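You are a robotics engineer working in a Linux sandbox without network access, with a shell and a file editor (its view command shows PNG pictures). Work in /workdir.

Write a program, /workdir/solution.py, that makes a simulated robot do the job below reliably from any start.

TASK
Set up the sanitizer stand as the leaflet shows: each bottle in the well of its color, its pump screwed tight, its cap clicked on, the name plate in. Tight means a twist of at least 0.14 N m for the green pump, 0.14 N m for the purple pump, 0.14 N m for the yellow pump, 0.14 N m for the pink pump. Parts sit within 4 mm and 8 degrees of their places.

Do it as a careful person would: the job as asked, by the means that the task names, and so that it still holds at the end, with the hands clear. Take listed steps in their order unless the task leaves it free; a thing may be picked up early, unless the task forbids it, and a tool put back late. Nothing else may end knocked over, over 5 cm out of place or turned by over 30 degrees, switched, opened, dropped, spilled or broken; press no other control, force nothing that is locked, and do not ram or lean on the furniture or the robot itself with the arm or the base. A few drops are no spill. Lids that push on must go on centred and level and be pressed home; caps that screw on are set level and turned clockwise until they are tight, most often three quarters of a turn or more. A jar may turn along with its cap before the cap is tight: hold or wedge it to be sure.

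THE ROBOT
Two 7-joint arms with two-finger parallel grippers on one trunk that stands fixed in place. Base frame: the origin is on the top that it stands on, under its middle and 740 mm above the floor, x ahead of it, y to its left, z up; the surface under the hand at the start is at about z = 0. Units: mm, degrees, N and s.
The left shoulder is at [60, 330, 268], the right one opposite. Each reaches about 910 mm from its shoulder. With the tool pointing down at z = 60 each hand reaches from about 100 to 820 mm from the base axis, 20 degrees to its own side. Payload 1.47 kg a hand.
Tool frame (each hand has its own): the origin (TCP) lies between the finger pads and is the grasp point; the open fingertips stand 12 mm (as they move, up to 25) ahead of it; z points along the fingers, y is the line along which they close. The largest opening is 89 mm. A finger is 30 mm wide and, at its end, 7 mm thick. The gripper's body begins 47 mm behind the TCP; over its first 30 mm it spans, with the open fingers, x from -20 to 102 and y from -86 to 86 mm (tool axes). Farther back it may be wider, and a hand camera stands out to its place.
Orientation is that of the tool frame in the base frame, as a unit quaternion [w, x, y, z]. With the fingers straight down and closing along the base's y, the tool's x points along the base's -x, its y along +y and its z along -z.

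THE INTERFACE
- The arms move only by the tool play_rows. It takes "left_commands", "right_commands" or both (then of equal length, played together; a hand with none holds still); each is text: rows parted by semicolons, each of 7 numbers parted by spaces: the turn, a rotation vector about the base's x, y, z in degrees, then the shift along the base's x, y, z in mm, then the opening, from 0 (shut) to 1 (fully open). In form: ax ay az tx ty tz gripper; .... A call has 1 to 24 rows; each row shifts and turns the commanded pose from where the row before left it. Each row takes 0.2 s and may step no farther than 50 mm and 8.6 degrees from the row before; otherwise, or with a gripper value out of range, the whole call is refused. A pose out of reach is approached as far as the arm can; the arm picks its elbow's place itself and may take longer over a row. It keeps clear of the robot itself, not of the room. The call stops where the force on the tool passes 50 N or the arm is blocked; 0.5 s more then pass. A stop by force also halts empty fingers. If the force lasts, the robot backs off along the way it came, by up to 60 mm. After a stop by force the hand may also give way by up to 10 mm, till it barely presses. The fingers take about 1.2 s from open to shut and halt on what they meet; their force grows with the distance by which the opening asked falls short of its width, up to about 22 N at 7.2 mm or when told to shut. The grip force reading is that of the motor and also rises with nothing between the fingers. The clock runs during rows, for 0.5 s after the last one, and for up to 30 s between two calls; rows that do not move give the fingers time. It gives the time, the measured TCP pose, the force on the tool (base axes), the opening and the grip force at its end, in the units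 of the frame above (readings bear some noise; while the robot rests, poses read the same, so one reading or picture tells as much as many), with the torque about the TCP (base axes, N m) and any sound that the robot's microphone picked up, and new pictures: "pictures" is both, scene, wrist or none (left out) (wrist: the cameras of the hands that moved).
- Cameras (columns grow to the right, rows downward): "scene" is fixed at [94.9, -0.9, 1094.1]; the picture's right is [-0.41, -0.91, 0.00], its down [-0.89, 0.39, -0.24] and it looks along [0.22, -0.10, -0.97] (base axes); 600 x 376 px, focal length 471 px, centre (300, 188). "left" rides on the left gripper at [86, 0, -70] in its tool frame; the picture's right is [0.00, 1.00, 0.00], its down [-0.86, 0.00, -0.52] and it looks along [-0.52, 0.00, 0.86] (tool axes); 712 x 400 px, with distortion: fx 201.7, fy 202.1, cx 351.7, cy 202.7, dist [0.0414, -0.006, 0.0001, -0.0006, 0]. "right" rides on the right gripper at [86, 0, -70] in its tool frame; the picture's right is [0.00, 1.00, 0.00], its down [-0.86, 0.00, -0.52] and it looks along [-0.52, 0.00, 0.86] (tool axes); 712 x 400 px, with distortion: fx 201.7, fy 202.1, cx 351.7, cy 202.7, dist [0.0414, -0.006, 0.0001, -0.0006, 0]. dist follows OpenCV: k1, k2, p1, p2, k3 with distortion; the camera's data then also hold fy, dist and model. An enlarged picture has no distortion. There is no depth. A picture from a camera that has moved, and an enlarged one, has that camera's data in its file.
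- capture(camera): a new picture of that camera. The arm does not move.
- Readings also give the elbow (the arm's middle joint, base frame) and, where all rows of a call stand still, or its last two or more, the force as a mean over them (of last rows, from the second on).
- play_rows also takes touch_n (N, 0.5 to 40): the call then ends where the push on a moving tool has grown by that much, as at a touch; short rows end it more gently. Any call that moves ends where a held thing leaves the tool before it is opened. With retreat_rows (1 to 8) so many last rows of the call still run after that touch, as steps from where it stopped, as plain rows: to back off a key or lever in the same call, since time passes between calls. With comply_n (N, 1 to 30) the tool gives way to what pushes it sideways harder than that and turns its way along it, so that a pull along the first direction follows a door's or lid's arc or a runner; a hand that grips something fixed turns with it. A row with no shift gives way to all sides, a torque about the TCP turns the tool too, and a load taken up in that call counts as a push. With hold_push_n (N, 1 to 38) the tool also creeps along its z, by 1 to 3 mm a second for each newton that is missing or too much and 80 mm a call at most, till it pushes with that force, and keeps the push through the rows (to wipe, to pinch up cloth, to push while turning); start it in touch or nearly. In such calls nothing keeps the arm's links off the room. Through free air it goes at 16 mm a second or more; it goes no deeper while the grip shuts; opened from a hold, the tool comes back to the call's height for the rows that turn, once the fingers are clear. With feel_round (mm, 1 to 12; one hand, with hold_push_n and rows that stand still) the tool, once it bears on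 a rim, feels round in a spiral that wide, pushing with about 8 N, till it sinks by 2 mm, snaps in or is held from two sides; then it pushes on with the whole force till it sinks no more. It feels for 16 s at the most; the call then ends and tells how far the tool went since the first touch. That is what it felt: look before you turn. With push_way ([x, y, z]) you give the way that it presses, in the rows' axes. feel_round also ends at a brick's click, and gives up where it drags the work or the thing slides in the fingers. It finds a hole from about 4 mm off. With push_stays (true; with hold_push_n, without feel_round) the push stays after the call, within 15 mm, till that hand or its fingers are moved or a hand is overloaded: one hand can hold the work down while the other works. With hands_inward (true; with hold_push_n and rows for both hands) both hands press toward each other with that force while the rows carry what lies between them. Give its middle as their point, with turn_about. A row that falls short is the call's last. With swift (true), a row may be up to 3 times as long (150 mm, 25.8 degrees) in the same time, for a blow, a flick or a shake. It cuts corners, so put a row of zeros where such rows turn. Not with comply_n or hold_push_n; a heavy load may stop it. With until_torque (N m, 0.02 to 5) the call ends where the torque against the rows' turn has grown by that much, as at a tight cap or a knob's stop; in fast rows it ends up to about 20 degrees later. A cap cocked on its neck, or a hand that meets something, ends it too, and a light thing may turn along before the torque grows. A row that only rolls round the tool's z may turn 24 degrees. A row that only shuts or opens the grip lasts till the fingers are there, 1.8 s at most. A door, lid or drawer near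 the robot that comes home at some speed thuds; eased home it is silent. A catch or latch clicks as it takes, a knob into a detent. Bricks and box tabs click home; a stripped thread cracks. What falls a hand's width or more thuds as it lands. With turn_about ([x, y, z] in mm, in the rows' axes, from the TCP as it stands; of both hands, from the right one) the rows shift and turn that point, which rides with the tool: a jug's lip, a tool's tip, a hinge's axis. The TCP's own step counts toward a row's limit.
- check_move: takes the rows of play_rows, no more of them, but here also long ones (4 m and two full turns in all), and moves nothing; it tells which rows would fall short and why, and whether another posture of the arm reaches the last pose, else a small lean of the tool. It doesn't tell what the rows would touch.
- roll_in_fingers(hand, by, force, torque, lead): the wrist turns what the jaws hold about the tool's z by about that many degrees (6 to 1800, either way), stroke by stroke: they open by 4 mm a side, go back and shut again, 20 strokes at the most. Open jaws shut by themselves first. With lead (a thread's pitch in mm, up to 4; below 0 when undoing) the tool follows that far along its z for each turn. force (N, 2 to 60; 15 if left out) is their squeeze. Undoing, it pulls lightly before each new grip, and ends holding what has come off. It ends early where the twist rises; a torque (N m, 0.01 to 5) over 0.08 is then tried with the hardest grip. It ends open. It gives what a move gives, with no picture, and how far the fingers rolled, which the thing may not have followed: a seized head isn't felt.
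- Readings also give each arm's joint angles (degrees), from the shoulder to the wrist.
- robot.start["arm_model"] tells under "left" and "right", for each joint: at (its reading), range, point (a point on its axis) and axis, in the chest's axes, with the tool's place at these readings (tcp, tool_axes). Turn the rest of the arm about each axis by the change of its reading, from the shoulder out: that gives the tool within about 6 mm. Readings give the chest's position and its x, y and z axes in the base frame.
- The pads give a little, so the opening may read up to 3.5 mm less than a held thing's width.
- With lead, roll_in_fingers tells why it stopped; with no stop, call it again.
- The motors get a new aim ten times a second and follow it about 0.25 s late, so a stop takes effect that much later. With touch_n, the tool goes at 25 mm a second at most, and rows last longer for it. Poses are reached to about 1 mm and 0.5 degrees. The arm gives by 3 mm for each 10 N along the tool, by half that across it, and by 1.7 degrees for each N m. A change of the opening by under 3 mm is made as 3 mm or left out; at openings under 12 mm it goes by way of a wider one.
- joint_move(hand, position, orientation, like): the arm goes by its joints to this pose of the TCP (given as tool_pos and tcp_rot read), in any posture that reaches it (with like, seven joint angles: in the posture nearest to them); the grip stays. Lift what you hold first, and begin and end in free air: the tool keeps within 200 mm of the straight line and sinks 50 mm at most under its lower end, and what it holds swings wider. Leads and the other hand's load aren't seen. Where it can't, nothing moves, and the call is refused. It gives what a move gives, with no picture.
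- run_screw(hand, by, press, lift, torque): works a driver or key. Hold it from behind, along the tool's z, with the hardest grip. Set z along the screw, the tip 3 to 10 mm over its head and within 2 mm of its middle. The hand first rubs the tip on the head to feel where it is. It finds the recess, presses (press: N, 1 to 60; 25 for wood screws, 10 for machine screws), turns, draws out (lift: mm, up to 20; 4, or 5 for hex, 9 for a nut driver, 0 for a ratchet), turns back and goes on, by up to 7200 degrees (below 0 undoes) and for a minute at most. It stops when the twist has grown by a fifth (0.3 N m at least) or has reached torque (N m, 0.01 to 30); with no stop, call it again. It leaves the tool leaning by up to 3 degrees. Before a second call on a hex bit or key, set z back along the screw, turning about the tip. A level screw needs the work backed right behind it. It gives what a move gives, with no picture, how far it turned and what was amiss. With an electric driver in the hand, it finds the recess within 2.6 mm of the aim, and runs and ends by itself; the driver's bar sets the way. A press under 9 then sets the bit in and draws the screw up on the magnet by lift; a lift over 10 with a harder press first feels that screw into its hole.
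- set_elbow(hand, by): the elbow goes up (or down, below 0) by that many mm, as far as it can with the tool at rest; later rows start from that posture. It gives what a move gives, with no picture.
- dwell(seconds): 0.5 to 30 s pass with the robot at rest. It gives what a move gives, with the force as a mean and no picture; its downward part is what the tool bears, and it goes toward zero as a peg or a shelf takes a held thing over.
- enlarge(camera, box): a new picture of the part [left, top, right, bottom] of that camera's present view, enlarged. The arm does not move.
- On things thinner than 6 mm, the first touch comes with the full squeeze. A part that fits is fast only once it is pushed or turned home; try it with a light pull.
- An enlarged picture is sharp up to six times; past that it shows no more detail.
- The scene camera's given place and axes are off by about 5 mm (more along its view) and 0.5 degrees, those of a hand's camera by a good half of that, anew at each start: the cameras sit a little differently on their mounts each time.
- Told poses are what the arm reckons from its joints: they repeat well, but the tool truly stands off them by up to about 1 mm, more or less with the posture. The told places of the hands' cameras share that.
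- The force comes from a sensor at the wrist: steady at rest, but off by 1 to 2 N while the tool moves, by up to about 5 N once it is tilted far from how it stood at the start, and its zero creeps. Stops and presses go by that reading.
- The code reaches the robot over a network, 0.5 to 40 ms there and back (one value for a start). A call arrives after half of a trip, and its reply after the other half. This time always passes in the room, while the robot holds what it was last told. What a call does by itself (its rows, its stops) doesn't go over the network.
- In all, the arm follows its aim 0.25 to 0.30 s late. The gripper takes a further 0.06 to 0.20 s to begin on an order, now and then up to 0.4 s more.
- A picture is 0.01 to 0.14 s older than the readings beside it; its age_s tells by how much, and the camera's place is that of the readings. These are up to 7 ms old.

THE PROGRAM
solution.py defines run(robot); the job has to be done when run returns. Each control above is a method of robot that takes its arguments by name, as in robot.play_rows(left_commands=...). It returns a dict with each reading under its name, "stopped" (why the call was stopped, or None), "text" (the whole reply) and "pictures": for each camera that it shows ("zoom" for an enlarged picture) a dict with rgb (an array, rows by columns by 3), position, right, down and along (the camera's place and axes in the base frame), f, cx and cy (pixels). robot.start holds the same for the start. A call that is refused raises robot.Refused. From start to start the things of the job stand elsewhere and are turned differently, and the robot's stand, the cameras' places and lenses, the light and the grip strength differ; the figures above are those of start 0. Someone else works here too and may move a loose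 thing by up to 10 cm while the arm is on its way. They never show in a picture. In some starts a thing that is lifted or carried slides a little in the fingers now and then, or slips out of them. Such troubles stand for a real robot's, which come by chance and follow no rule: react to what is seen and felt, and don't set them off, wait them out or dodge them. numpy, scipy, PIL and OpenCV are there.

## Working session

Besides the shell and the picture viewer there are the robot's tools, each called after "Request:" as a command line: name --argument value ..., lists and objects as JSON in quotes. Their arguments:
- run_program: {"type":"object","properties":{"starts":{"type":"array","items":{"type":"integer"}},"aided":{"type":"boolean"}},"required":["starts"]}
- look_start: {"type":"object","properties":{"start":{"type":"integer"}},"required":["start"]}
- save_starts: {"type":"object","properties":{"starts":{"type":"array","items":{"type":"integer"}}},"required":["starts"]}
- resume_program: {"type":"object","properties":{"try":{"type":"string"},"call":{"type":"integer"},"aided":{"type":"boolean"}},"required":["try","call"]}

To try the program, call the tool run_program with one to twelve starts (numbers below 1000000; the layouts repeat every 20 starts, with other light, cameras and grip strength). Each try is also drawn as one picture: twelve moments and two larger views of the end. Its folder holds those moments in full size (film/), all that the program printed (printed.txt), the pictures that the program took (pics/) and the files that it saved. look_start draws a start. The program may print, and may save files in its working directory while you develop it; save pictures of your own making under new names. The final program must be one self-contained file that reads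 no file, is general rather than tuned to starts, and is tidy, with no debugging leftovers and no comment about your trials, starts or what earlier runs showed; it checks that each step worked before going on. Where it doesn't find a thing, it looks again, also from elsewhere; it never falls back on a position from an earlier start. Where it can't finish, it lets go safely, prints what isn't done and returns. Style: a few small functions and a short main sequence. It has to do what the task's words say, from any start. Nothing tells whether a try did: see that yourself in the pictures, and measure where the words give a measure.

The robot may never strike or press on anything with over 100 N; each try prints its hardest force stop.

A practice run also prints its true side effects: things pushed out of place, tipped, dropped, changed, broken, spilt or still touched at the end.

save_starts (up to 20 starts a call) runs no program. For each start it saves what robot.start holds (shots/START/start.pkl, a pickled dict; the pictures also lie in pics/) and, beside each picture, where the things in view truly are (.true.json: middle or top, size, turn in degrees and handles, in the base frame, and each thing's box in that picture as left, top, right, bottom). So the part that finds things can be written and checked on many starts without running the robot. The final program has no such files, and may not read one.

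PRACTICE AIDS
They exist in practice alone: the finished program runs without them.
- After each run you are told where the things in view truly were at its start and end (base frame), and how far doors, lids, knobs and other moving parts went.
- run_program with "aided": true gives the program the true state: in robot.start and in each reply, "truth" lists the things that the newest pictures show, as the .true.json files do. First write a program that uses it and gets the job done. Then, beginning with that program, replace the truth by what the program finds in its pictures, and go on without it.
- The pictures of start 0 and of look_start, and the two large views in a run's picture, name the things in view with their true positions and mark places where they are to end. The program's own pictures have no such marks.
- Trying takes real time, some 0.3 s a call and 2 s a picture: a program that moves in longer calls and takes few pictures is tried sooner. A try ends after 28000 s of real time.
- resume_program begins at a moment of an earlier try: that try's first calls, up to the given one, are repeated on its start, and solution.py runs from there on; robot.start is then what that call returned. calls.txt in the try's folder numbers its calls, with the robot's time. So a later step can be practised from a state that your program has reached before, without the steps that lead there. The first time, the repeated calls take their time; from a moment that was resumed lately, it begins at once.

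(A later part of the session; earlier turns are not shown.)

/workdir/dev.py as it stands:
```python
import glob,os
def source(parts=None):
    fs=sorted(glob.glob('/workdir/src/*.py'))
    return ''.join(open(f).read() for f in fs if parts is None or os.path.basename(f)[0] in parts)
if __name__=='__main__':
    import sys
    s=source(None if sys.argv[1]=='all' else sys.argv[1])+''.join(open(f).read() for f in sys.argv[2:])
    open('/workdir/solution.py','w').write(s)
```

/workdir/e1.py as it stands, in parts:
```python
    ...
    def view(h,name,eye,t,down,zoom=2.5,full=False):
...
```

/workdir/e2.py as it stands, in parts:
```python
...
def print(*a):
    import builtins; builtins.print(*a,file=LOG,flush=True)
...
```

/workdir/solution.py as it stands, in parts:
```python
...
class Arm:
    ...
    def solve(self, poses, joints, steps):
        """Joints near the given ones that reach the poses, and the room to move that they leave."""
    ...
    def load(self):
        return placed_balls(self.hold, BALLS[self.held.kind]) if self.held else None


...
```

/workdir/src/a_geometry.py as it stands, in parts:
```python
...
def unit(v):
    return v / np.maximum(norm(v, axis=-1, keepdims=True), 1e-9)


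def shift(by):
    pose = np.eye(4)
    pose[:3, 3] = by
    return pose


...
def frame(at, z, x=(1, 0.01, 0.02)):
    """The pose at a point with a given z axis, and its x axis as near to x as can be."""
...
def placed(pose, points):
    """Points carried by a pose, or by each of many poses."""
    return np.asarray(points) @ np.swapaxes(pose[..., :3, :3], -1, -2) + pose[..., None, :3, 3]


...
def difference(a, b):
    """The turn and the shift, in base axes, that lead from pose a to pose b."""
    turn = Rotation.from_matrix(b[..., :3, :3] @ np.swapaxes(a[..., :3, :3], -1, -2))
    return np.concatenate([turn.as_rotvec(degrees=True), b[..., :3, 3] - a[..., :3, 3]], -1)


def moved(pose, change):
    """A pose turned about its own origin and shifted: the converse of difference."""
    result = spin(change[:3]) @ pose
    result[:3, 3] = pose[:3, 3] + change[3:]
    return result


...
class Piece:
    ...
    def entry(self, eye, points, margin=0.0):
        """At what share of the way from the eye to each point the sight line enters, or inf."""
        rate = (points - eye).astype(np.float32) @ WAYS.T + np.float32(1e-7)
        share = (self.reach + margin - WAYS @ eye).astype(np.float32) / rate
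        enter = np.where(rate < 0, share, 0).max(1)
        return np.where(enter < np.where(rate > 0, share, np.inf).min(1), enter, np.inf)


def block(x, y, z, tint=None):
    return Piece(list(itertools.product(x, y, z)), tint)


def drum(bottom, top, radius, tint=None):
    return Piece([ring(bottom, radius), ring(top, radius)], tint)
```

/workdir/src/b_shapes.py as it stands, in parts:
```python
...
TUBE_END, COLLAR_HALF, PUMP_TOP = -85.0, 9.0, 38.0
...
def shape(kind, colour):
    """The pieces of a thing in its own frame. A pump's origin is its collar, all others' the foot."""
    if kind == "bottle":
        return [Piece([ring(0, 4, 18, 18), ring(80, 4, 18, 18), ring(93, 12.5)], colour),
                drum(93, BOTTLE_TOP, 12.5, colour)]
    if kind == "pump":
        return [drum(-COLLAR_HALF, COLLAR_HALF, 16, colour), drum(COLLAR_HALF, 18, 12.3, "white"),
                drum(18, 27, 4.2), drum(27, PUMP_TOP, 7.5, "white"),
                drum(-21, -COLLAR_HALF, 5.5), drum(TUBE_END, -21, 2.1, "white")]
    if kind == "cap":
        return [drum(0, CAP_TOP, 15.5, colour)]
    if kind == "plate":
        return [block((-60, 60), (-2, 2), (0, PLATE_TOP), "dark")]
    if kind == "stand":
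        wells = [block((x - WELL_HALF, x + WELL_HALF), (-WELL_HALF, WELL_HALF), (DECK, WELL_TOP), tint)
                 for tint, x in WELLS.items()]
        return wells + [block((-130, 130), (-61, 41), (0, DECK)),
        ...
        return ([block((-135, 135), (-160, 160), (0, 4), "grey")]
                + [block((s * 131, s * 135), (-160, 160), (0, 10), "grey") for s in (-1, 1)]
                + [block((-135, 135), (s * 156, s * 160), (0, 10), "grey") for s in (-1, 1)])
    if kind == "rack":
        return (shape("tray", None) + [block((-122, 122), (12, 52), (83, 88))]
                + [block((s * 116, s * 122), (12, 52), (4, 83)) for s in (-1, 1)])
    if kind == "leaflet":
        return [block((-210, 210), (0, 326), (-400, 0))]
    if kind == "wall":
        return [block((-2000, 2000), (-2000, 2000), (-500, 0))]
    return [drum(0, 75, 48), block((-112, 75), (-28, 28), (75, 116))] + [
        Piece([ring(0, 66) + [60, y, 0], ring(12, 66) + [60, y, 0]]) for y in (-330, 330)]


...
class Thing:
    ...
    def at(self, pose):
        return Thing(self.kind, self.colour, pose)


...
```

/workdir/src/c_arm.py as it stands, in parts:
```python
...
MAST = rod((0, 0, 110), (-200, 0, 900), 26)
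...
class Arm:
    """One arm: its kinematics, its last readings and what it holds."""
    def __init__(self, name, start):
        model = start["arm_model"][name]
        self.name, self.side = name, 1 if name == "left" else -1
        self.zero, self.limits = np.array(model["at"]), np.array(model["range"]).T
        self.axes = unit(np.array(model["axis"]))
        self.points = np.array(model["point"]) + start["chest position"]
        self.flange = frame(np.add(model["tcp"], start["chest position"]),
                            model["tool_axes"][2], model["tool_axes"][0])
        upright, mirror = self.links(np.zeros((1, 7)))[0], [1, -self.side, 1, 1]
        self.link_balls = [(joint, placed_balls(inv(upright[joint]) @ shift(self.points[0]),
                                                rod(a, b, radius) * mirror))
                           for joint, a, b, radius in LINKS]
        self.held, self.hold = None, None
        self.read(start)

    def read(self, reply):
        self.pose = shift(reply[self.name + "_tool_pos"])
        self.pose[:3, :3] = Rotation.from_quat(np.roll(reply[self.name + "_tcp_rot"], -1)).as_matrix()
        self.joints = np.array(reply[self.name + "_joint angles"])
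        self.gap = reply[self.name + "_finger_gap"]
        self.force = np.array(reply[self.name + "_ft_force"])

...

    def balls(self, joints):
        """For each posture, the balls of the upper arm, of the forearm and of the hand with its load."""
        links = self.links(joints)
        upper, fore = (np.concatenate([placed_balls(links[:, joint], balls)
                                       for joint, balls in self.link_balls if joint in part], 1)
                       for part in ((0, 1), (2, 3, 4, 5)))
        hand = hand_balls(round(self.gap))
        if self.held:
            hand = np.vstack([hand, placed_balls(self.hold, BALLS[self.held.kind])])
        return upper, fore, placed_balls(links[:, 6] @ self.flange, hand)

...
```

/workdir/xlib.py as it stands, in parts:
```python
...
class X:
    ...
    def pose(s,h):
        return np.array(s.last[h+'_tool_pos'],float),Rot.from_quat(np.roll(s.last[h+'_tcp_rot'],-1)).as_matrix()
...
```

View /workdir/v/m.png

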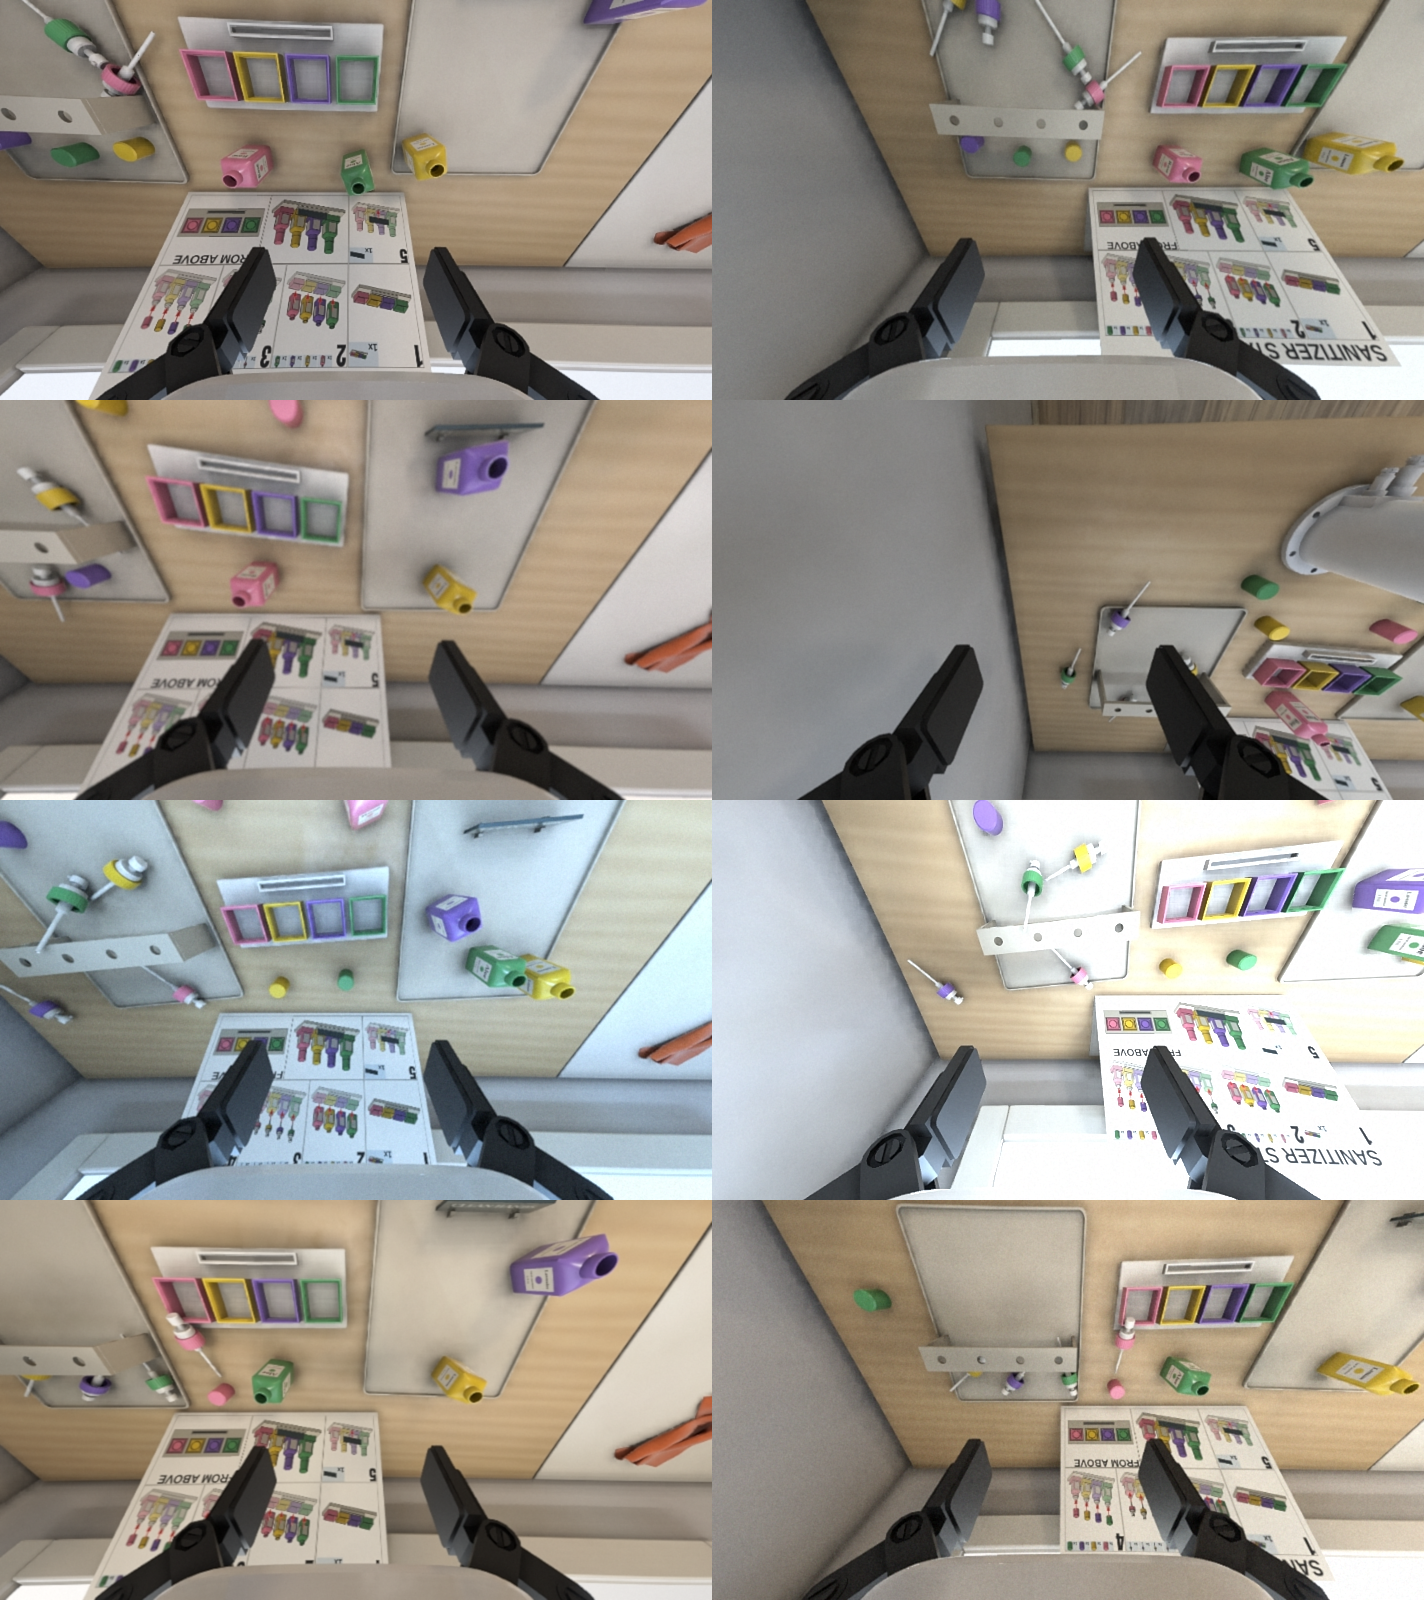

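```bash
cd /workdir && cat > /tmp/t4.py <<'E'
import sys; sys.path.insert(0,"/workdir")
from xlib import *
import json
W=np.full((900,1440,3),255,np.uint8)
ims=[]
for s in range(20):
    st=pickle.load(open(f'shots/{s}/start.pkl','rb'))
    for c in('left','right'):
        p=st['pictures'][c]; rgb=p['rgb'].astype(np.float32)
        w=np.median(rgb[385:,280:430].reshape(-1,3),0)
        w0=w.copy()
        px=cv2.blur(rgb,(5,5))[::4,::4].reshape(-1,3); px=px[(px.min(1)>60)&(px.max(1)<250)]; u=px/px.sum(1,keepdims=True); w=w/w.sum()
        for _ in range(5): w=u[np.linalg.norm(u-w,axis=1)<.025].mean(0)
        b=np.clip(rgb*w.max()/w,0,255); hsv=cv2.cvtColor(cv2.GaussianBlur(b,(0,0),1)/255,cv2.COLOR_RGB2HSV)
        m=(hsv[...,0]>20)&(hsv[...,0]<55)&(hsv[...,1]>.15)&(hsv[...,2]>.25)
        print(s,c,w0,np.round(w/w.max()*w0.max()),np.round(np.percentile(hsv[m],[10,50,90],axis=0).T.ravel(),2).tolist(),st[c+'_tool_pos'])
        ims.append(b.astype(np.uint8)[::2,::2,::-1])
        k=(hsv[...,2]>.2)[::2,::2]; h=hsv[::2,::2][k]; W[(h[:,1]*899).astype(int),(h[:,0]*3.99).astype(int)]=b[::2,::2][k][:,::-1]
cv2.imwrite('v/hs.png',W); cv2.imwrite('v/m.png',np.vstack([np.hstack(ims[i:i+5]) for i in range(0,40,5)]))
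print(p.keys())
E
python3 /tmp/t4.py
```

```text
0 left [135. 132. 123.] [135. 130. 119.] [34.33, 36.18, 38.55, 0.18, 0.23, 0.3, 0.43, 0.6, 0.68] [516.6, 89.6, 289.4]
0 right [192. 186. 178.] [192. 188. 181.] [34.6, 36.21, 38.4, 0.2, 0.25, 0.29, 0.51, 0.69, 0.84] [377.5, -267.0, 350.2]
1 left [154. 145. 132.] [154. 145. 130.] [34.81, 36.55, 38.55, 0.17, 0.22, 0.29, 0.46, 0.69, 0.82] [374.6, 112.2, 343.1]
1 right [167. 149. 129.] [167. 151. 130.] [34.87, 37.25, 40.72, 0.2, 0.26, 0.32, 0.44, 0.58, 0.78] [475.2, -339.8, 259.9]
2 left [160. 148. 135.] [160. 150. 135.] [35.17, 36.53, 38.54, 0.17, 0.22, 0.28, 0.53, 0.71, 0.82] [390.3, 248.8, 288.3]
2 right [165. 155. 144.] [165. 157. 145.] [34.74, 36.7, 39.23, 0.19, 0.24, 0.29, 0.53, 0.67, 0.84] [376.2, -108.3, 329.1]
3 left [137. 128. 115.] [137. 128. 113.] [34.88, 37.07, 39.36, 0.19, 0.23, 0.29, 0.42, 0.61, 0.73] [381.4, 86.5, 334.5]
3 right [155. 149. 139.] [155. 148. 136.] [34.8, 36.83, 39.57, 0.23, 0.27, 0.32, 0.42, 0.57, 0.76] [371.3, -276.3, 342.3]
4 left [173. 168. 155.] [173. 169. 154.] [34.83, 37.01, 42.32, 0.18, 0.22, 0.3, 0.46, 0.62, 0.74] [415.9, 333.9, 275.6]
4 right [179. 167. 148.] [179. 166. 144.] [34.88, 36.96, 40.88, 0.18, 0.24, 0.31, 0.51, 0.63, 0.82] [388.1, -52.3, 364.6]
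5 left [127. 113. 106.] [127. 113. 101.] [34.17, 37.88, 42.31, 0.17, 0.23, 0.31, 0.47, 0.65, 0.74] [491.8, 112.9, 277.1]
5 right [166. 148. 134.] [166. 150. 135.] [34.66, 37.17, 41.66, 0.18, 0.24, 0.3, 0.42, 0.53, 0.7] [418.2, -199.1, 272.8]
6 left [156. 143. 131.] [156. 144. 130.] [34.83, 36.42, 38.11, 0.17, 0.22, 0.29, 0.47, 0.66, 0.8] [387.3, 58.0, 311.2]
6 right [174. 165. 154.] [174. 166. 155.] [34.78, 36.55, 38.65, 0.2, 0.26, 0.31, 0.47, 0.62, 0.78] [369.3, -278.0, 357.7]
7 left [151. 134. 119.] [151. 136. 121.] [34.38, 36.32, 38.67, 0.18, 0.22, 0.3, 0.4, 0.58, 0.72] [385.5, 69.0, 317.7]
7 right [165. 150. 136.] [165. 152. 140.] [34.18, 36.67, 40.67, 0.19, 0.24, 0.3, 0.43, 0.56, 0.7] [394.3, -242.1, 301.0]
8 left [145. 139. 126.] [145. 138. 122.] [35.0, 36.58, 38.37, 0.18, 0.22, 0.29, 0.46, 0.69, 0.83] [357.5, 159.9, 328.9]
8 right [153. 142. 130.] [153. 141. 126.] [34.92, 37.08, 40.34, 0.21, 0.26, 0.31, 0.48, 0.64, 0.8] [350.4, -175.2, 326.2]
9 left [148. 141. 133.] [148. 142. 136.] [33.88, 35.79, 37.86, 0.19, 0.22, 0.26, 0.47, 0.66, 0.74] [387.2, -52.5, 280.0]
9 right [99. 97. 93.] [99. 99. 98.] [33.73, 35.19, 37.17, 0.21, 0.27, 0.31, 0.41, 0.52, 0.64] [68.6, -730.6, 267.7]
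10 left [111. 105. 105.] [111. 105. 102.] [33.77, 35.84, 39.79, 0.19, 0.23, 0.29, 0.41, 0.57, 0.72] [427.7, 175.9, 282.1]
10 right [135. 127. 120.] [135. 128. 122.] [33.86, 36.11, 39.68, 0.2, 0.25, 0.29, 0.42, 0.55, 0.69] [372.0, -124.1, 305.0]
11 left [122. 115. 111.] [122. 115. 106.] [33.54, 35.77, 38.29, 0.2, 0.25, 0.29, 0.31, 0.51, 0.65] [462.8, -6.2, 366.5]
11 right [136. 130. 121.] [136. 131. 123.] [34.12, 36.01, 38.8, 0.23, 0.28, 0.33, 0.42, 0.56, 0.77] [362.3, -469.5, 328.0]
12 left [134. 125. 118.] [134. 121. 109.] [34.18, 36.88, 39.47, 0.19, 0.24, 0.3, 0.45, 0.67, 0.84] [405.2, 223.5, 308.5]
12 right [138. 135. 131.] [138. 133. 125.] [34.48, 36.81, 39.29, 0.21, 0.25, 0.31, 0.41, 0.54, 0.71] [371.0, -126.5, 329.6]
13 left [151. 172. 187.] [153. 173. 187.] [32.9, 34.94, 39.7, 0.18, 0.22, 0.28, 0.55, 0.83, 1.0] [372.6, 121.5, 305.8]
13 right [255. 255. 255.] [239. 247. 255.] [34.36, 35.71, 44.18, 0.19, 0.27, 0.29, 0.7, 0.85, 1.0] [398.0, -236.6, 341.6]
14 left [147. 147. 139.] [147. 145. 133.] [34.69, 36.22, 38.02, 0.18, 0.24, 0.29, 0.47, 0.66, 0.77] [376.7, 107.5, 341.6]
14 right [137. 131. 120.] [137. 132. 122.] [34.64, 36.44, 39.24, 0.2, 0.25, 0.31, 0.38, 0.49, 0.66] [410.5, -213.5, 287.4]
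15 left [173. 159. 144.] [173. 160. 144.] [35.23, 37.17, 40.1, 0.17, 0.22, 0.28, 0.56, 0.79, 0.98] [371.3, 123.9, 340.5]
15 right [163. 153. 140.] [163. 152. 138.] [35.3, 37.16, 39.22, 0.2, 0.25, 0.3, 0.51, 0.67, 0.81] [359.6, -155.9, 348.0]
16 left [152. 148. 146.] [152. 146. 140.] [34.02, 35.78, 38.06, 0.19, 0.23, 0.3, 0.45, 0.6, 0.72] [389.5, 250.1, 288.9]
16 right [161. 159. 153.] [161. 159. 154.] [33.86, 35.7, 39.47, 0.2, 0.25, 0.31, 0.4, 0.53, 0.68] [371.4, -123.6, 330.2]
17 left [199. 191. 181.] [199. 189. 176.] [34.26, 36.08, 39.54, 0.19, 0.24, 0.3, 0.58, 0.77, 0.89] [447.2, 121.3, 275.1]
17 right [159. 151. 139.] [159. 151. 137.] [34.81, 36.43, 38.97, 0.19, 0.25, 0.31, 0.45, 0.55, 0.76] [391.2, -247.6, 277.6]
18 left [197. 182. 163.] [197. 184. 162.] [34.77, 36.7, 40.14, 0.17, 0.22, 0.31, 0.54, 0.8, 0.93] [384.6, 73.4, 286.2]
18 right [163. 148. 130.] [163. 151. 134.] [35.27, 36.8, 40.94, 0.21, 0.27, 0.35, 0.45, 0.55, 0.74] [430.5, -379.1, 304.8]
19 left [164. 155. 139.] [164. 158. 144.] [34.34, 36.19, 39.32, 0.17, 0.22, 0.29, 0.49, 0.66, 0.81] [462.6, -8.3, 271.4]
19 right [143. 137. 126.] [143. 139. 133.] [34.42, 36.52, 44.01, 0.21, 0.27, 0.35, 0.45, 0.56, 0.7] [422.6, -452.9, 299.4]
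dict_keys(['position', 'right', 'down', 'along', 'f', 'cx', 'cy', 'fy', 'dist', 'model', 'age_s', 'rgb'])
```

View /workdir/v/m.png

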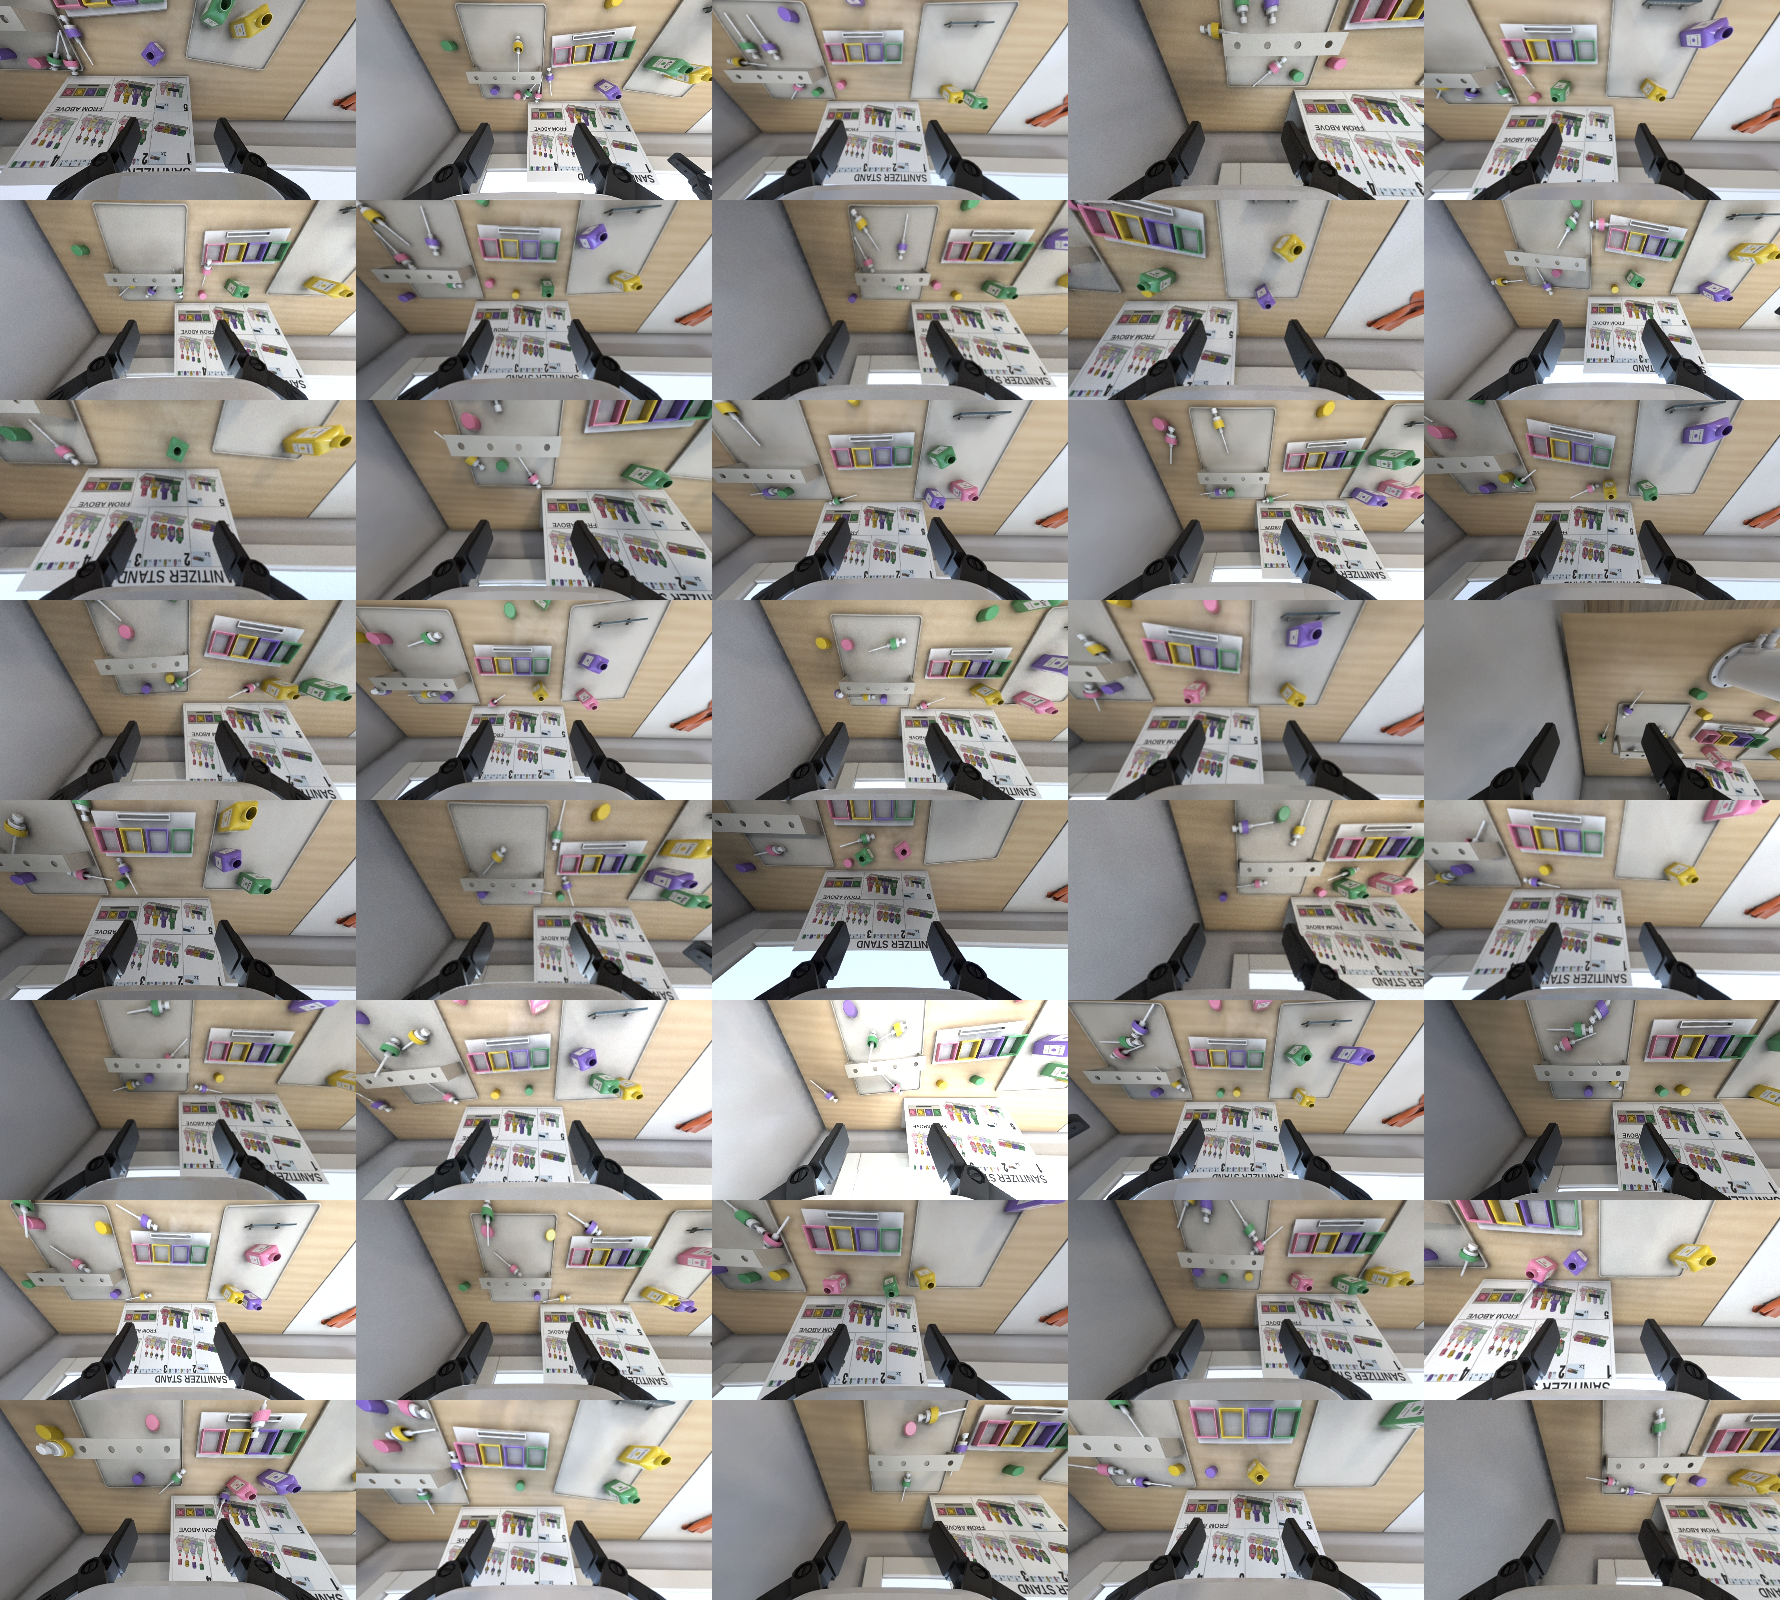

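View /workdir/v/hs.png

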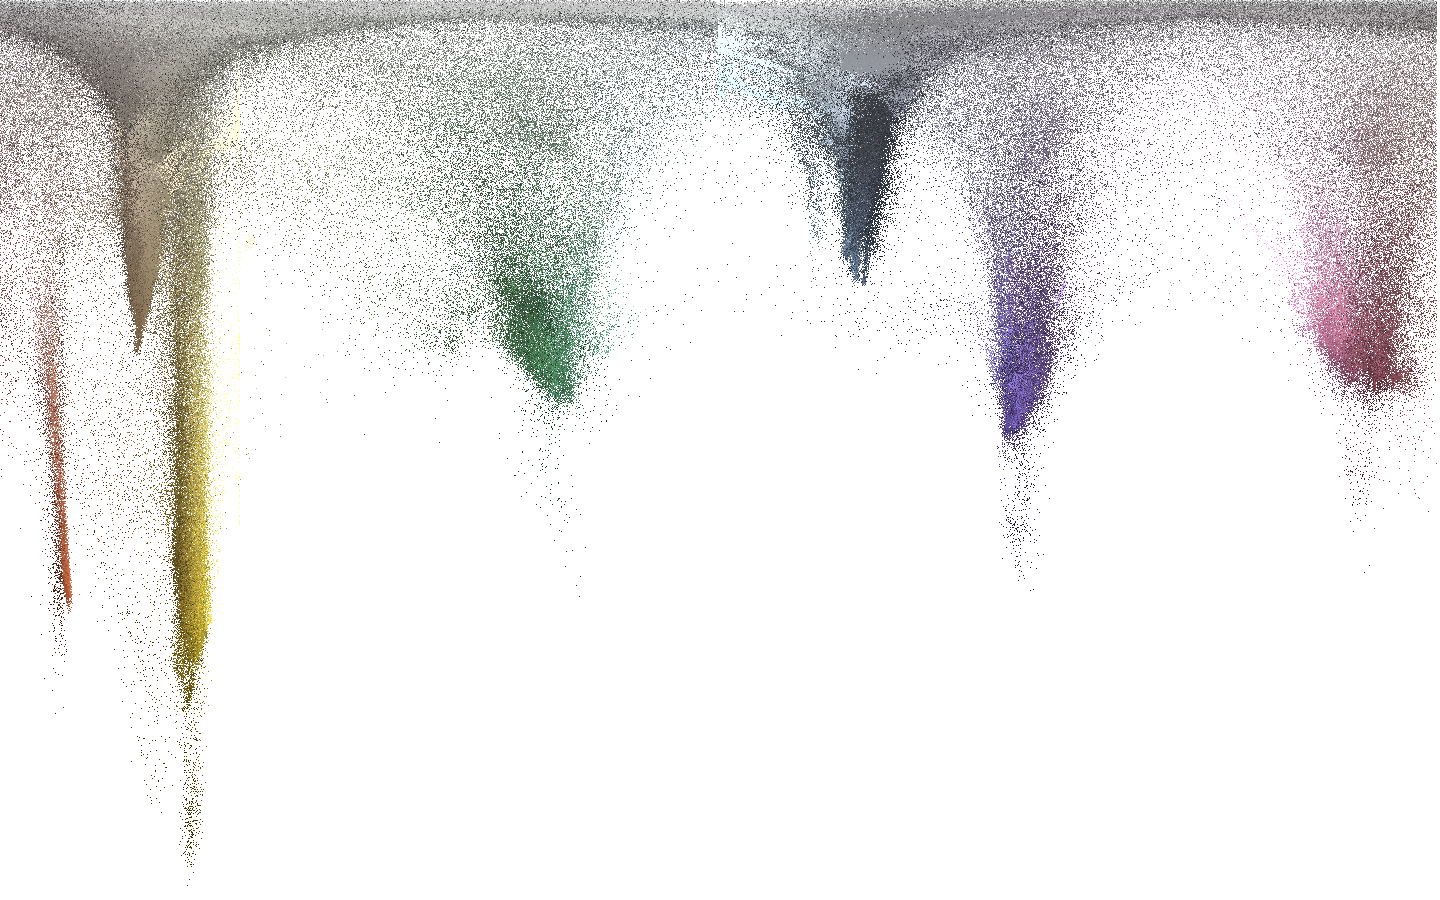

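```bash
cd /workdir && cat > src/d_vision.py <<'E'
# ---------------------------------------------------------------- pictures and fitting

# Middle and half width of the hue, and the saturation, once a picture is balanced to grey.
TINTS = {"green": (130, 50, 0.3), "purple": (262, 30, 0.36), "yellow": (54, 11.5, 0.56),
         "pink": (330, 32, 0.3), "wood": (36, 10, 0.26)}
Edges = namedtuple("Edges", "points normals offsets weights")
FREE, UPRIGHT, LEVEL = (30, 30, 30, 30, 30, 30), (0, 0, 30, 30, 30, 1), (0, 0, 30, 30, 30, 0)


def grey_gains(rgb):
    """The channel gains that make the gripper's shell, and all that looks like it, grey."""
    pixels = cv2.blur(rgb.astype(np.float32), (5, 5))[::4, ::4]
    grey = unit(np.median(pixels[-4:, 70:108], axis=(0, 1)))
    pixels = unit(pixels[(pixels.min(2) > 50) & (pixels.max(2) < 250)])
    for _ in range(5):
        grey = np.average(pixels, 0, np.exp(-(norm(pixels - grey, axis=1) / 0.035) ** 2) + 1e-9)
    return grey.max() / grey


def tint_of(rgb, tint):
    """How well each pixel matches a tint, from 0 to 1."""
    hue, saturation, value = cv2.split(cv2.cvtColor(rgb.astype(np.float32), cv2.COLOR_RGB2HSV))
    if tint == "dark":
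        return np.clip(2.5 * (1 - value / (value.max(1, keepdims=True) + 1)), 0, 1)
    if tint == "grey":
        return np.clip(1.5 - saturation / 0.13, 0, 1)
    middle, width, full = TINTS[tint]
    off = np.abs((hue - middle + 180) % 360 - 180) / width
    full = full * np.where(value > 250, 0.6, 1 + 12 / (value + 1))
    return np.clip(saturation / full, 0, 1) * np.clip(3 - 2.5 * off, 0, 1)


class Picture:
    """A hand camera's picture, balanced and free of distortion."""

    def __init__(self, data, arm, arms):
        self.lens = np.array([[data["f"], 0, data["cx"]], [0, data.get("fy", data["f"]), data["cy"]], [0, 0, 1]])
        self.rgb = np.clip(data["rgb"] * arm.gains, 0, 255).astype(np.uint8)
        if data.get("dist") is not None:
            self.rgb = cv2.remap(self.rgb, *cv2.initUndistortRectifyMap(
                self.lens, np.array(data["dist"]), None, self.lens, self.rgb.shape[1::-1], cv2.CV_32FC1),
                cv2.INTER_CUBIC)
        self.pose = arm.pose @ arm.mount @ inv(arm.pose) @ frame(data["position"], data["along"], data["right"])
        self.eye = self.pose[:3, 3]
        balls = np.vstack([MAST] + [b[0] for a in arms for b in a.balls(a.joints[None], loaded=False)])
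        self.free = self.beside(balls) & (ndimage.minimum_filter(self.rgb.max(2), 5) > 0)

    def beside(self, balls):
        """The pixels that none of the balls covers."""
        height, width = self.rgb.shape[:2]
        far = norm(balls[:, :3] - self.eye, axis=1)
        balls, far = balls[far > balls[:, 3] + 25], far[far > balls[:, 3] + 25]
        rays = self.rays(np.stack(np.meshgrid(np.arange(2, width, 4), np.arange(2, height, 4)), -1))
        cones = (balls[:, :3] - self.eye).T / np.sqrt(far ** 2 - (balls[:, 3] + 2) ** 2)
        free = (rays.astype(np.float32) @ cones.astype(np.float32)).max(-1) < 1
        return np.kron(free, np.ones((4, 4), bool))

    def rays(self, pixels):
        return unit(np.insert(pixels, 2, 1, axis=-1) @ (self.pose[:3, :3] @ inv(self.lens)).T)

    def project(self, points):
        seen = (points - self.eye) @ self.pose[:3, :3] @ self.lens.T
        return np.where(seen[..., 2:] > 5, seen[..., :2] / np.maximum(seen[..., 2:], 5), -1e4).astype(np.float32)

    def sample(self, image, points):
        """The image's values at a two-dimensional array of points; zero beyond its rim."""
        return cv2.remap(image.astype(np.uint8, copy=False), self.project(points), None, cv2.INTER_LINEAR)

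    def shows(self, points):
        return self.sample(self.free.view(np.uint8), points) > 0

    def outline(self, corners):
        """Points along the outline of a convex solid, and the ways out of it across the sight lines."""
        hull = corners[cv2.convexHull(self.project(corners), returnPoints=False)[:, 0]]
        sides = np.roll(hull, -1, 0) - hull
        marks = np.concatenate([[0], np.cumsum(norm(np.cross(sides, unit(hull - self.eye)), axis=1))])
        count = int(3 * np.sqrt(marks[-1])) + 1
        share, side = np.modf(np.interp((np.arange(count) + 0.5) / count * marks[-1], marks, range(len(marks))))
        side = side.astype(int) % len(hull)
        points = hull[side] + share[:, None] * sides[side]
        return points, unit(np.cross(sides[side], points - self.eye))

    def edges(self, points, normals, tint, reach):
        """How far along each normal the outline really lies, and how much to trust that."""
        steps = np.linspace(-1.3, 1.3, 41) * reach
        rgb = self.sample(self.rgb, points[:, None] + normals[:, None] * steps[:, None]).astype(np.float32)
        pixel = norm(points[0] - self.eye) / self.lens[0, 0]
        blur = max(1, 0.7 * pixel / (steps[1] - steps[0]))
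        if tint == "line":
            smooth, gap = ndimage.gaussian_filter1d(rgb, blur, 1), int(3.5 / (steps[1] - steps[0])) + 1
            wide = np.pad(smooth, ((0, 0), (gap, gap), (0, 0)), "edge")
            both = ((smooth - wide[:, :-2 * gap]) * (smooth - wide[:, 2 * gap:])).sum(2)
            score = clear = np.sqrt(np.maximum(both, 0)) / 30
        else:
            score = norm(ndimage.gaussian_filter1d(rgb, blur, 1, 1), axis=2) * blur / 10
            clear = score
            if tint != "white":
                clear = -ndimage.gaussian_filter1d(tint_of(rgb, tint), 2 * blur, 1, 1) * 8 * blur
                score = np.sqrt(score) * np.clip(clear, 0, 0.7)
        best = (score * (1 - 0.3 * (steps / reach) ** 2))[:, 3:-3].argmax(1) + 3
        found = clear[np.arange(len(best)), best] > 0.45
        return Edges(points, normals, steps[best], found / np.hypot(0.6, pixel))


def hidden(eye, points, things, tint=None, own=None):
    """Which points lie behind a piece of the things, or in line with a piece of the same tint."""
    covered, far = np.zeros(len(points), bool), norm(points - eye, axis=1)
    rays = (points - eye) / far[:, None]
    for thing in things:
        centre = placed(thing.pose, (thing.low + thing.high) / 2)[0] - eye
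        near = np.flatnonzero(centre @ centre - (rays @ centre) ** 2 < norm(thing.high - thing.low) ** 2 / 4)
        if len(near):
            start, *_ = local = placed(inv(thing.pose), np.vstack([eye, points[near]]))
            for piece in thing.pieces:
                if piece is not own:
                    limit = np.inf if piece.tint == tint and tint in TINTS else 1 - 5 / far[near]
                    covered[near] |= piece.entry(start, local[1:], 0.7) < limit
    return covered


def measure(thing, pictures, others, reach):
    """The edges that the pictures show near the thing's outline."""
    found = [Edges(np.zeros((0, 3)), np.zeros((0, 3)), np.zeros(0), np.zeros(0))]
    for picture, piece in itertools.product(pictures, thing.pieces):
        corners = placed(thing.pose, piece.corners)
        if piece.tint and picture.project(corners).min() > -5e3:
            points, normals = picture.outline(corners)
            seen = picture.shows(points[:, None] + normals[:, None] * [[-2], [2]]).all(1)
            if seen.any():
                seen[seen] = ~hidden(picture.eye, points[seen], [thing, *others], piece.tint, piece)
            if seen.any():
                found.append(picture.edges(points[seen], normals[seen], piece.tint, reach))
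    return Edges(*map(np.concatenate, zip(*found)))


def fit(thing, pictures, others, freedom, reaches=(12, 6, 3.5)):
    """Moves a model onto its outlines, as freely as is given for each turn and shift. Returns it,
    the share of its outline that is borne out, and how many points of that were in view."""
    first, freedom = thing.pose, np.array(freedom) + 1e-4
    for reach in reaches:
        points, normals, offsets, weights = measure(thing, pictures, others, reach)
        slopes = np.hstack([np.radians(np.cross(points - thing.pose[:3, 3], normals)), normals])
        change, back = np.zeros(6), difference(thing.pose, first)
        for scale in reach * np.array([1, 0.5, 0.3, 0.2, 0.15, 0.15]):
            trust = weights ** 2 / (1 + ((offsets - slopes @ change) / scale) ** 2) ** 2 / 10
            change = np.linalg.solve(slopes.T * trust @ slopes + np.diag(freedom ** -2),
                                     slopes.T * trust @ offsets + back / freedom ** 2)
        thing = thing.at(moved(thing.pose, change))
    near = (weights > 0) * np.exp(-((offsets - slopes @ change) * weights / 1.8) ** 2)
    return thing, near.sum() / (len(near) + 3), len(near)


E
python3 - <<'E'
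import re
p='/workdir/src/c_arm.py'; s=open(p).read()
s=s.replace('''        self.held, self.hold = None, None
''','''        self.held, self.hold = None, None
        self.gains, self.mount = grey_gains(start["pictures"][name]["rgb"]), np.eye(4)
''').replace('def balls(self, joints):','def balls(self, joints, loaded=True):').replace('        if self.held:\n            hand = np.vstack','        if self.held and loaded:\n            hand = np.vstack')
open(p,'w').write(s)
p='/workdir/src/b_shapes.py'; s=open(p).read()
s=s.replace('''drum(TUBE_END, -21, 2.1, "white")]''','''drum(TUBE_END, -21, 0.1, "line")]''')
s=s.replace('''    if kind == "wall":''','''    if kind == "fingers":
        return [block((-15.5, 15.5), (s * 44.4, s * 51.4), (-26, 12), "dark") for s in (-1, 1)]
    if kind == "wall":''')
open(p,'w').write(s)
E
cat > viz.py <<'E'
def draw(pic,things,others=(),reach=3.5,crop=True,size=300,pad=25):
    im=pic.rgb[:,:,::-1].copy(); im[~pic.free]=im[~pic.free]*.6+np.array([80,0,0])
    things=things if isinstance(things,list) else [things]
    o=np.zeros(2); k=1
    if crop:
        uv=np.vstack([pic.project(placed(t.pose,t.corners)) for t in things]); c=(uv.min(0)+uv.max(0))/2; h=(uv.max(0)-uv.min(0)).max()/2+pad; k=size/2/h; o=c-h
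        im=cv2.warpAffine(im,np.array([[k,0,-o[0]*k],[0,k,-o[1]*k]]),(size,size),flags=cv2.INTER_CUBIC)
    for t in things:
        e=measure(t,[pic],[x for x in others if x is not t],reach)
        for p,n,d,w in zip(*e):
            a=(pic.project(p)-o)*k*16; b=(pic.project(p+n*d)-o)*k*16
            if w>0: cv2.line(im,tuple(a.astype(int)),tuple(b.astype(int)),(0,255,255),1,cv2.LINE_AA,4)
            cv2.circle(im,tuple(a.astype(int)),14,(255,0,0) if w>0 else (0,0,255),-1,cv2.LINE_AA,4)
    return im
def sheet(ims,n,f='v/m.png'):
    ims=list(ims)+[np.zeros_like(ims[0])]*(-len(ims)%n); cv2.imwrite(f,np.vstack([np.hstack(ims[i:i+n]) for i in range(0,len(ims),n)]))
E
cat > /tmp/t5.py <<'E'
import sys; sys.path.insert(0,"/workdir")
from fake import *
import dev; exec(dev.source('abcde')); exec(open('viz.py').read()); np.set_printoptions(precision=2,suppress=True,linewidth=200)
R=[];ims=[]
for s in range(20):
    st=pickle.load(open(f'shots/{s}/start.pkl','rb')); arms=[Arm(n,st) for n in('left','right')]
    for a in arms:
        t0=time.time(); p=Picture(st['pictures'][a.name],a,arms); t1=time.time(); fr=p.free.copy(); p.free[:]=True
        t,q,n=fit(Thing('fingers',None,a.pose),[p],[],(0,0,0,30,30,30),(8,5,3,3))
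        d=(inv(a.pose)@t.pose)[:3,3]; R.append(d); print(s,a.name,d,round(q,2),n,round(t1-t0,2),round(time.time()-t1,3))
        if s in(0,13): p.free=np.ones_like(fr); ims.append(draw(p,t,size=800)[200:600])
print(np.mean(R,0),np.std(R,0)); sheet(ims,2)
E
python3 /tmp/t5.py
```

```text
0 left [0.34 1.19 3.94] 0.72 66 0.05 0.009
0 right [ 0.51  2.52 -5.56] 0.64 66 0.04 0.011
1 left [ 2.42 -2.29  0.07] 0.6 66 0.03 0.009
1 right [ 0.79 -3.45 -4.59] 0.71 66 0.03 0.009
2 left [-5.74 -2.91  1.55] 0.7 66 0.03 0.008
2 right [0.76 2.01 1.31] 0.7 66 0.03 0.009
3 left [-0.6  -1.85  0.76] 0.74 66 0.03 0.008
3 right [ 3.37 -0.85 -3.2 ] 0.72 66 0.03 0.009
4 left [ 4.32  1.43 -2.47] 0.7 66 0.03 0.007
4 right [ 1.15  5.28 -2.53] 0.64 66 0.03 0.008
5 left [ 1.25 -1.45 -3.2 ] 0.77 66 0.03 0.009
5 right [ 2.36 -2.74 -5.08] 0.74 66 0.03 0.008
6 left [3.81 0.64 0.65] 0.62 66 0.03 0.007
6 right [ 3.48 -1.64 -2.32] 0.56 66 0.03 0.009
7 left [ 0.54  0.8  -0.22] 0.67 66 0.03 0.008
7 right [-1.84  0.65 -0.91] 0.75 66 0.03 0.008
8 left [ 0.6  -0.07  0.12] 0.68 66 0.03 0.008
8 right [-2.08 -0.96 -2.7 ] 0.65 66 0.03 0.007
9 left [ 2.15 -0.13 -3.29] 0.7 66 0.03 0.008
9 right [  5.24  -2.35 -10.26] 0.7 66 0.03 0.008
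10 left [ 2.07 -0.48 -1.87] 0.65 66 0.03 0.008
10 right [-2.05 -3.15 -1.52] 0.6 66 0.03 0.008
11 left [ 1.96  0.19 -2.71] 0.72 66 0.03 0.008
11 right [-2.69  0.26 -4.23] 0.7 66 0.03 0.007
12 left [-0.9   0.32 -2.44] 0.7 66 0.03 0.008
12 right [ 0.66 -2.16  1.32] 0.66 66 0.03 0.008
13 left [ 1.04 -2.18 -2.14] 0.68 66 0.03 0.008
13 right [-1.2   0.5  -7.68] 0.73 66 0.03 0.007
14 left [-0.2  -2.69  1.73] 0.65 66 0.03 0.008
14 right [ 1.17 -1.21 -4.86] 0.63 66 0.03 0.008
15 left [-1.16 -0.21 -2.21] 0.65 66 0.03 0.008
15 right [-3.2  -1.7  -1.01] 0.73 66 0.03 0.008
16 left [-5.02 -1.59 -0.48] 0.65 66 0.03 0.009
16 right [ 2.28 -4.12 -0.09] 0.61 66 0.03 0.008
17 left [ 7.03  0.29 -5.41] 0.74 66 0.03 0.008
17 right [ 1.82  0.16 -3.  ] 0.67 66 0.03 0.008
18 left [ 0.8  -0.66 -1.09] 0.6 66 0.03 0.009
18 right [ 3.87  0.39 -5.28] 0.76 66 0.03 0.008
19 left [ 2.94 -1.47 -0.96] 0.71 66 0.03 0.008
19 right [ 5.8   0.15 -4.39] 0.73 66 0.03 0.009
[ 0.94 -0.64 -2.16] [2.68 1.8  2.73]
```

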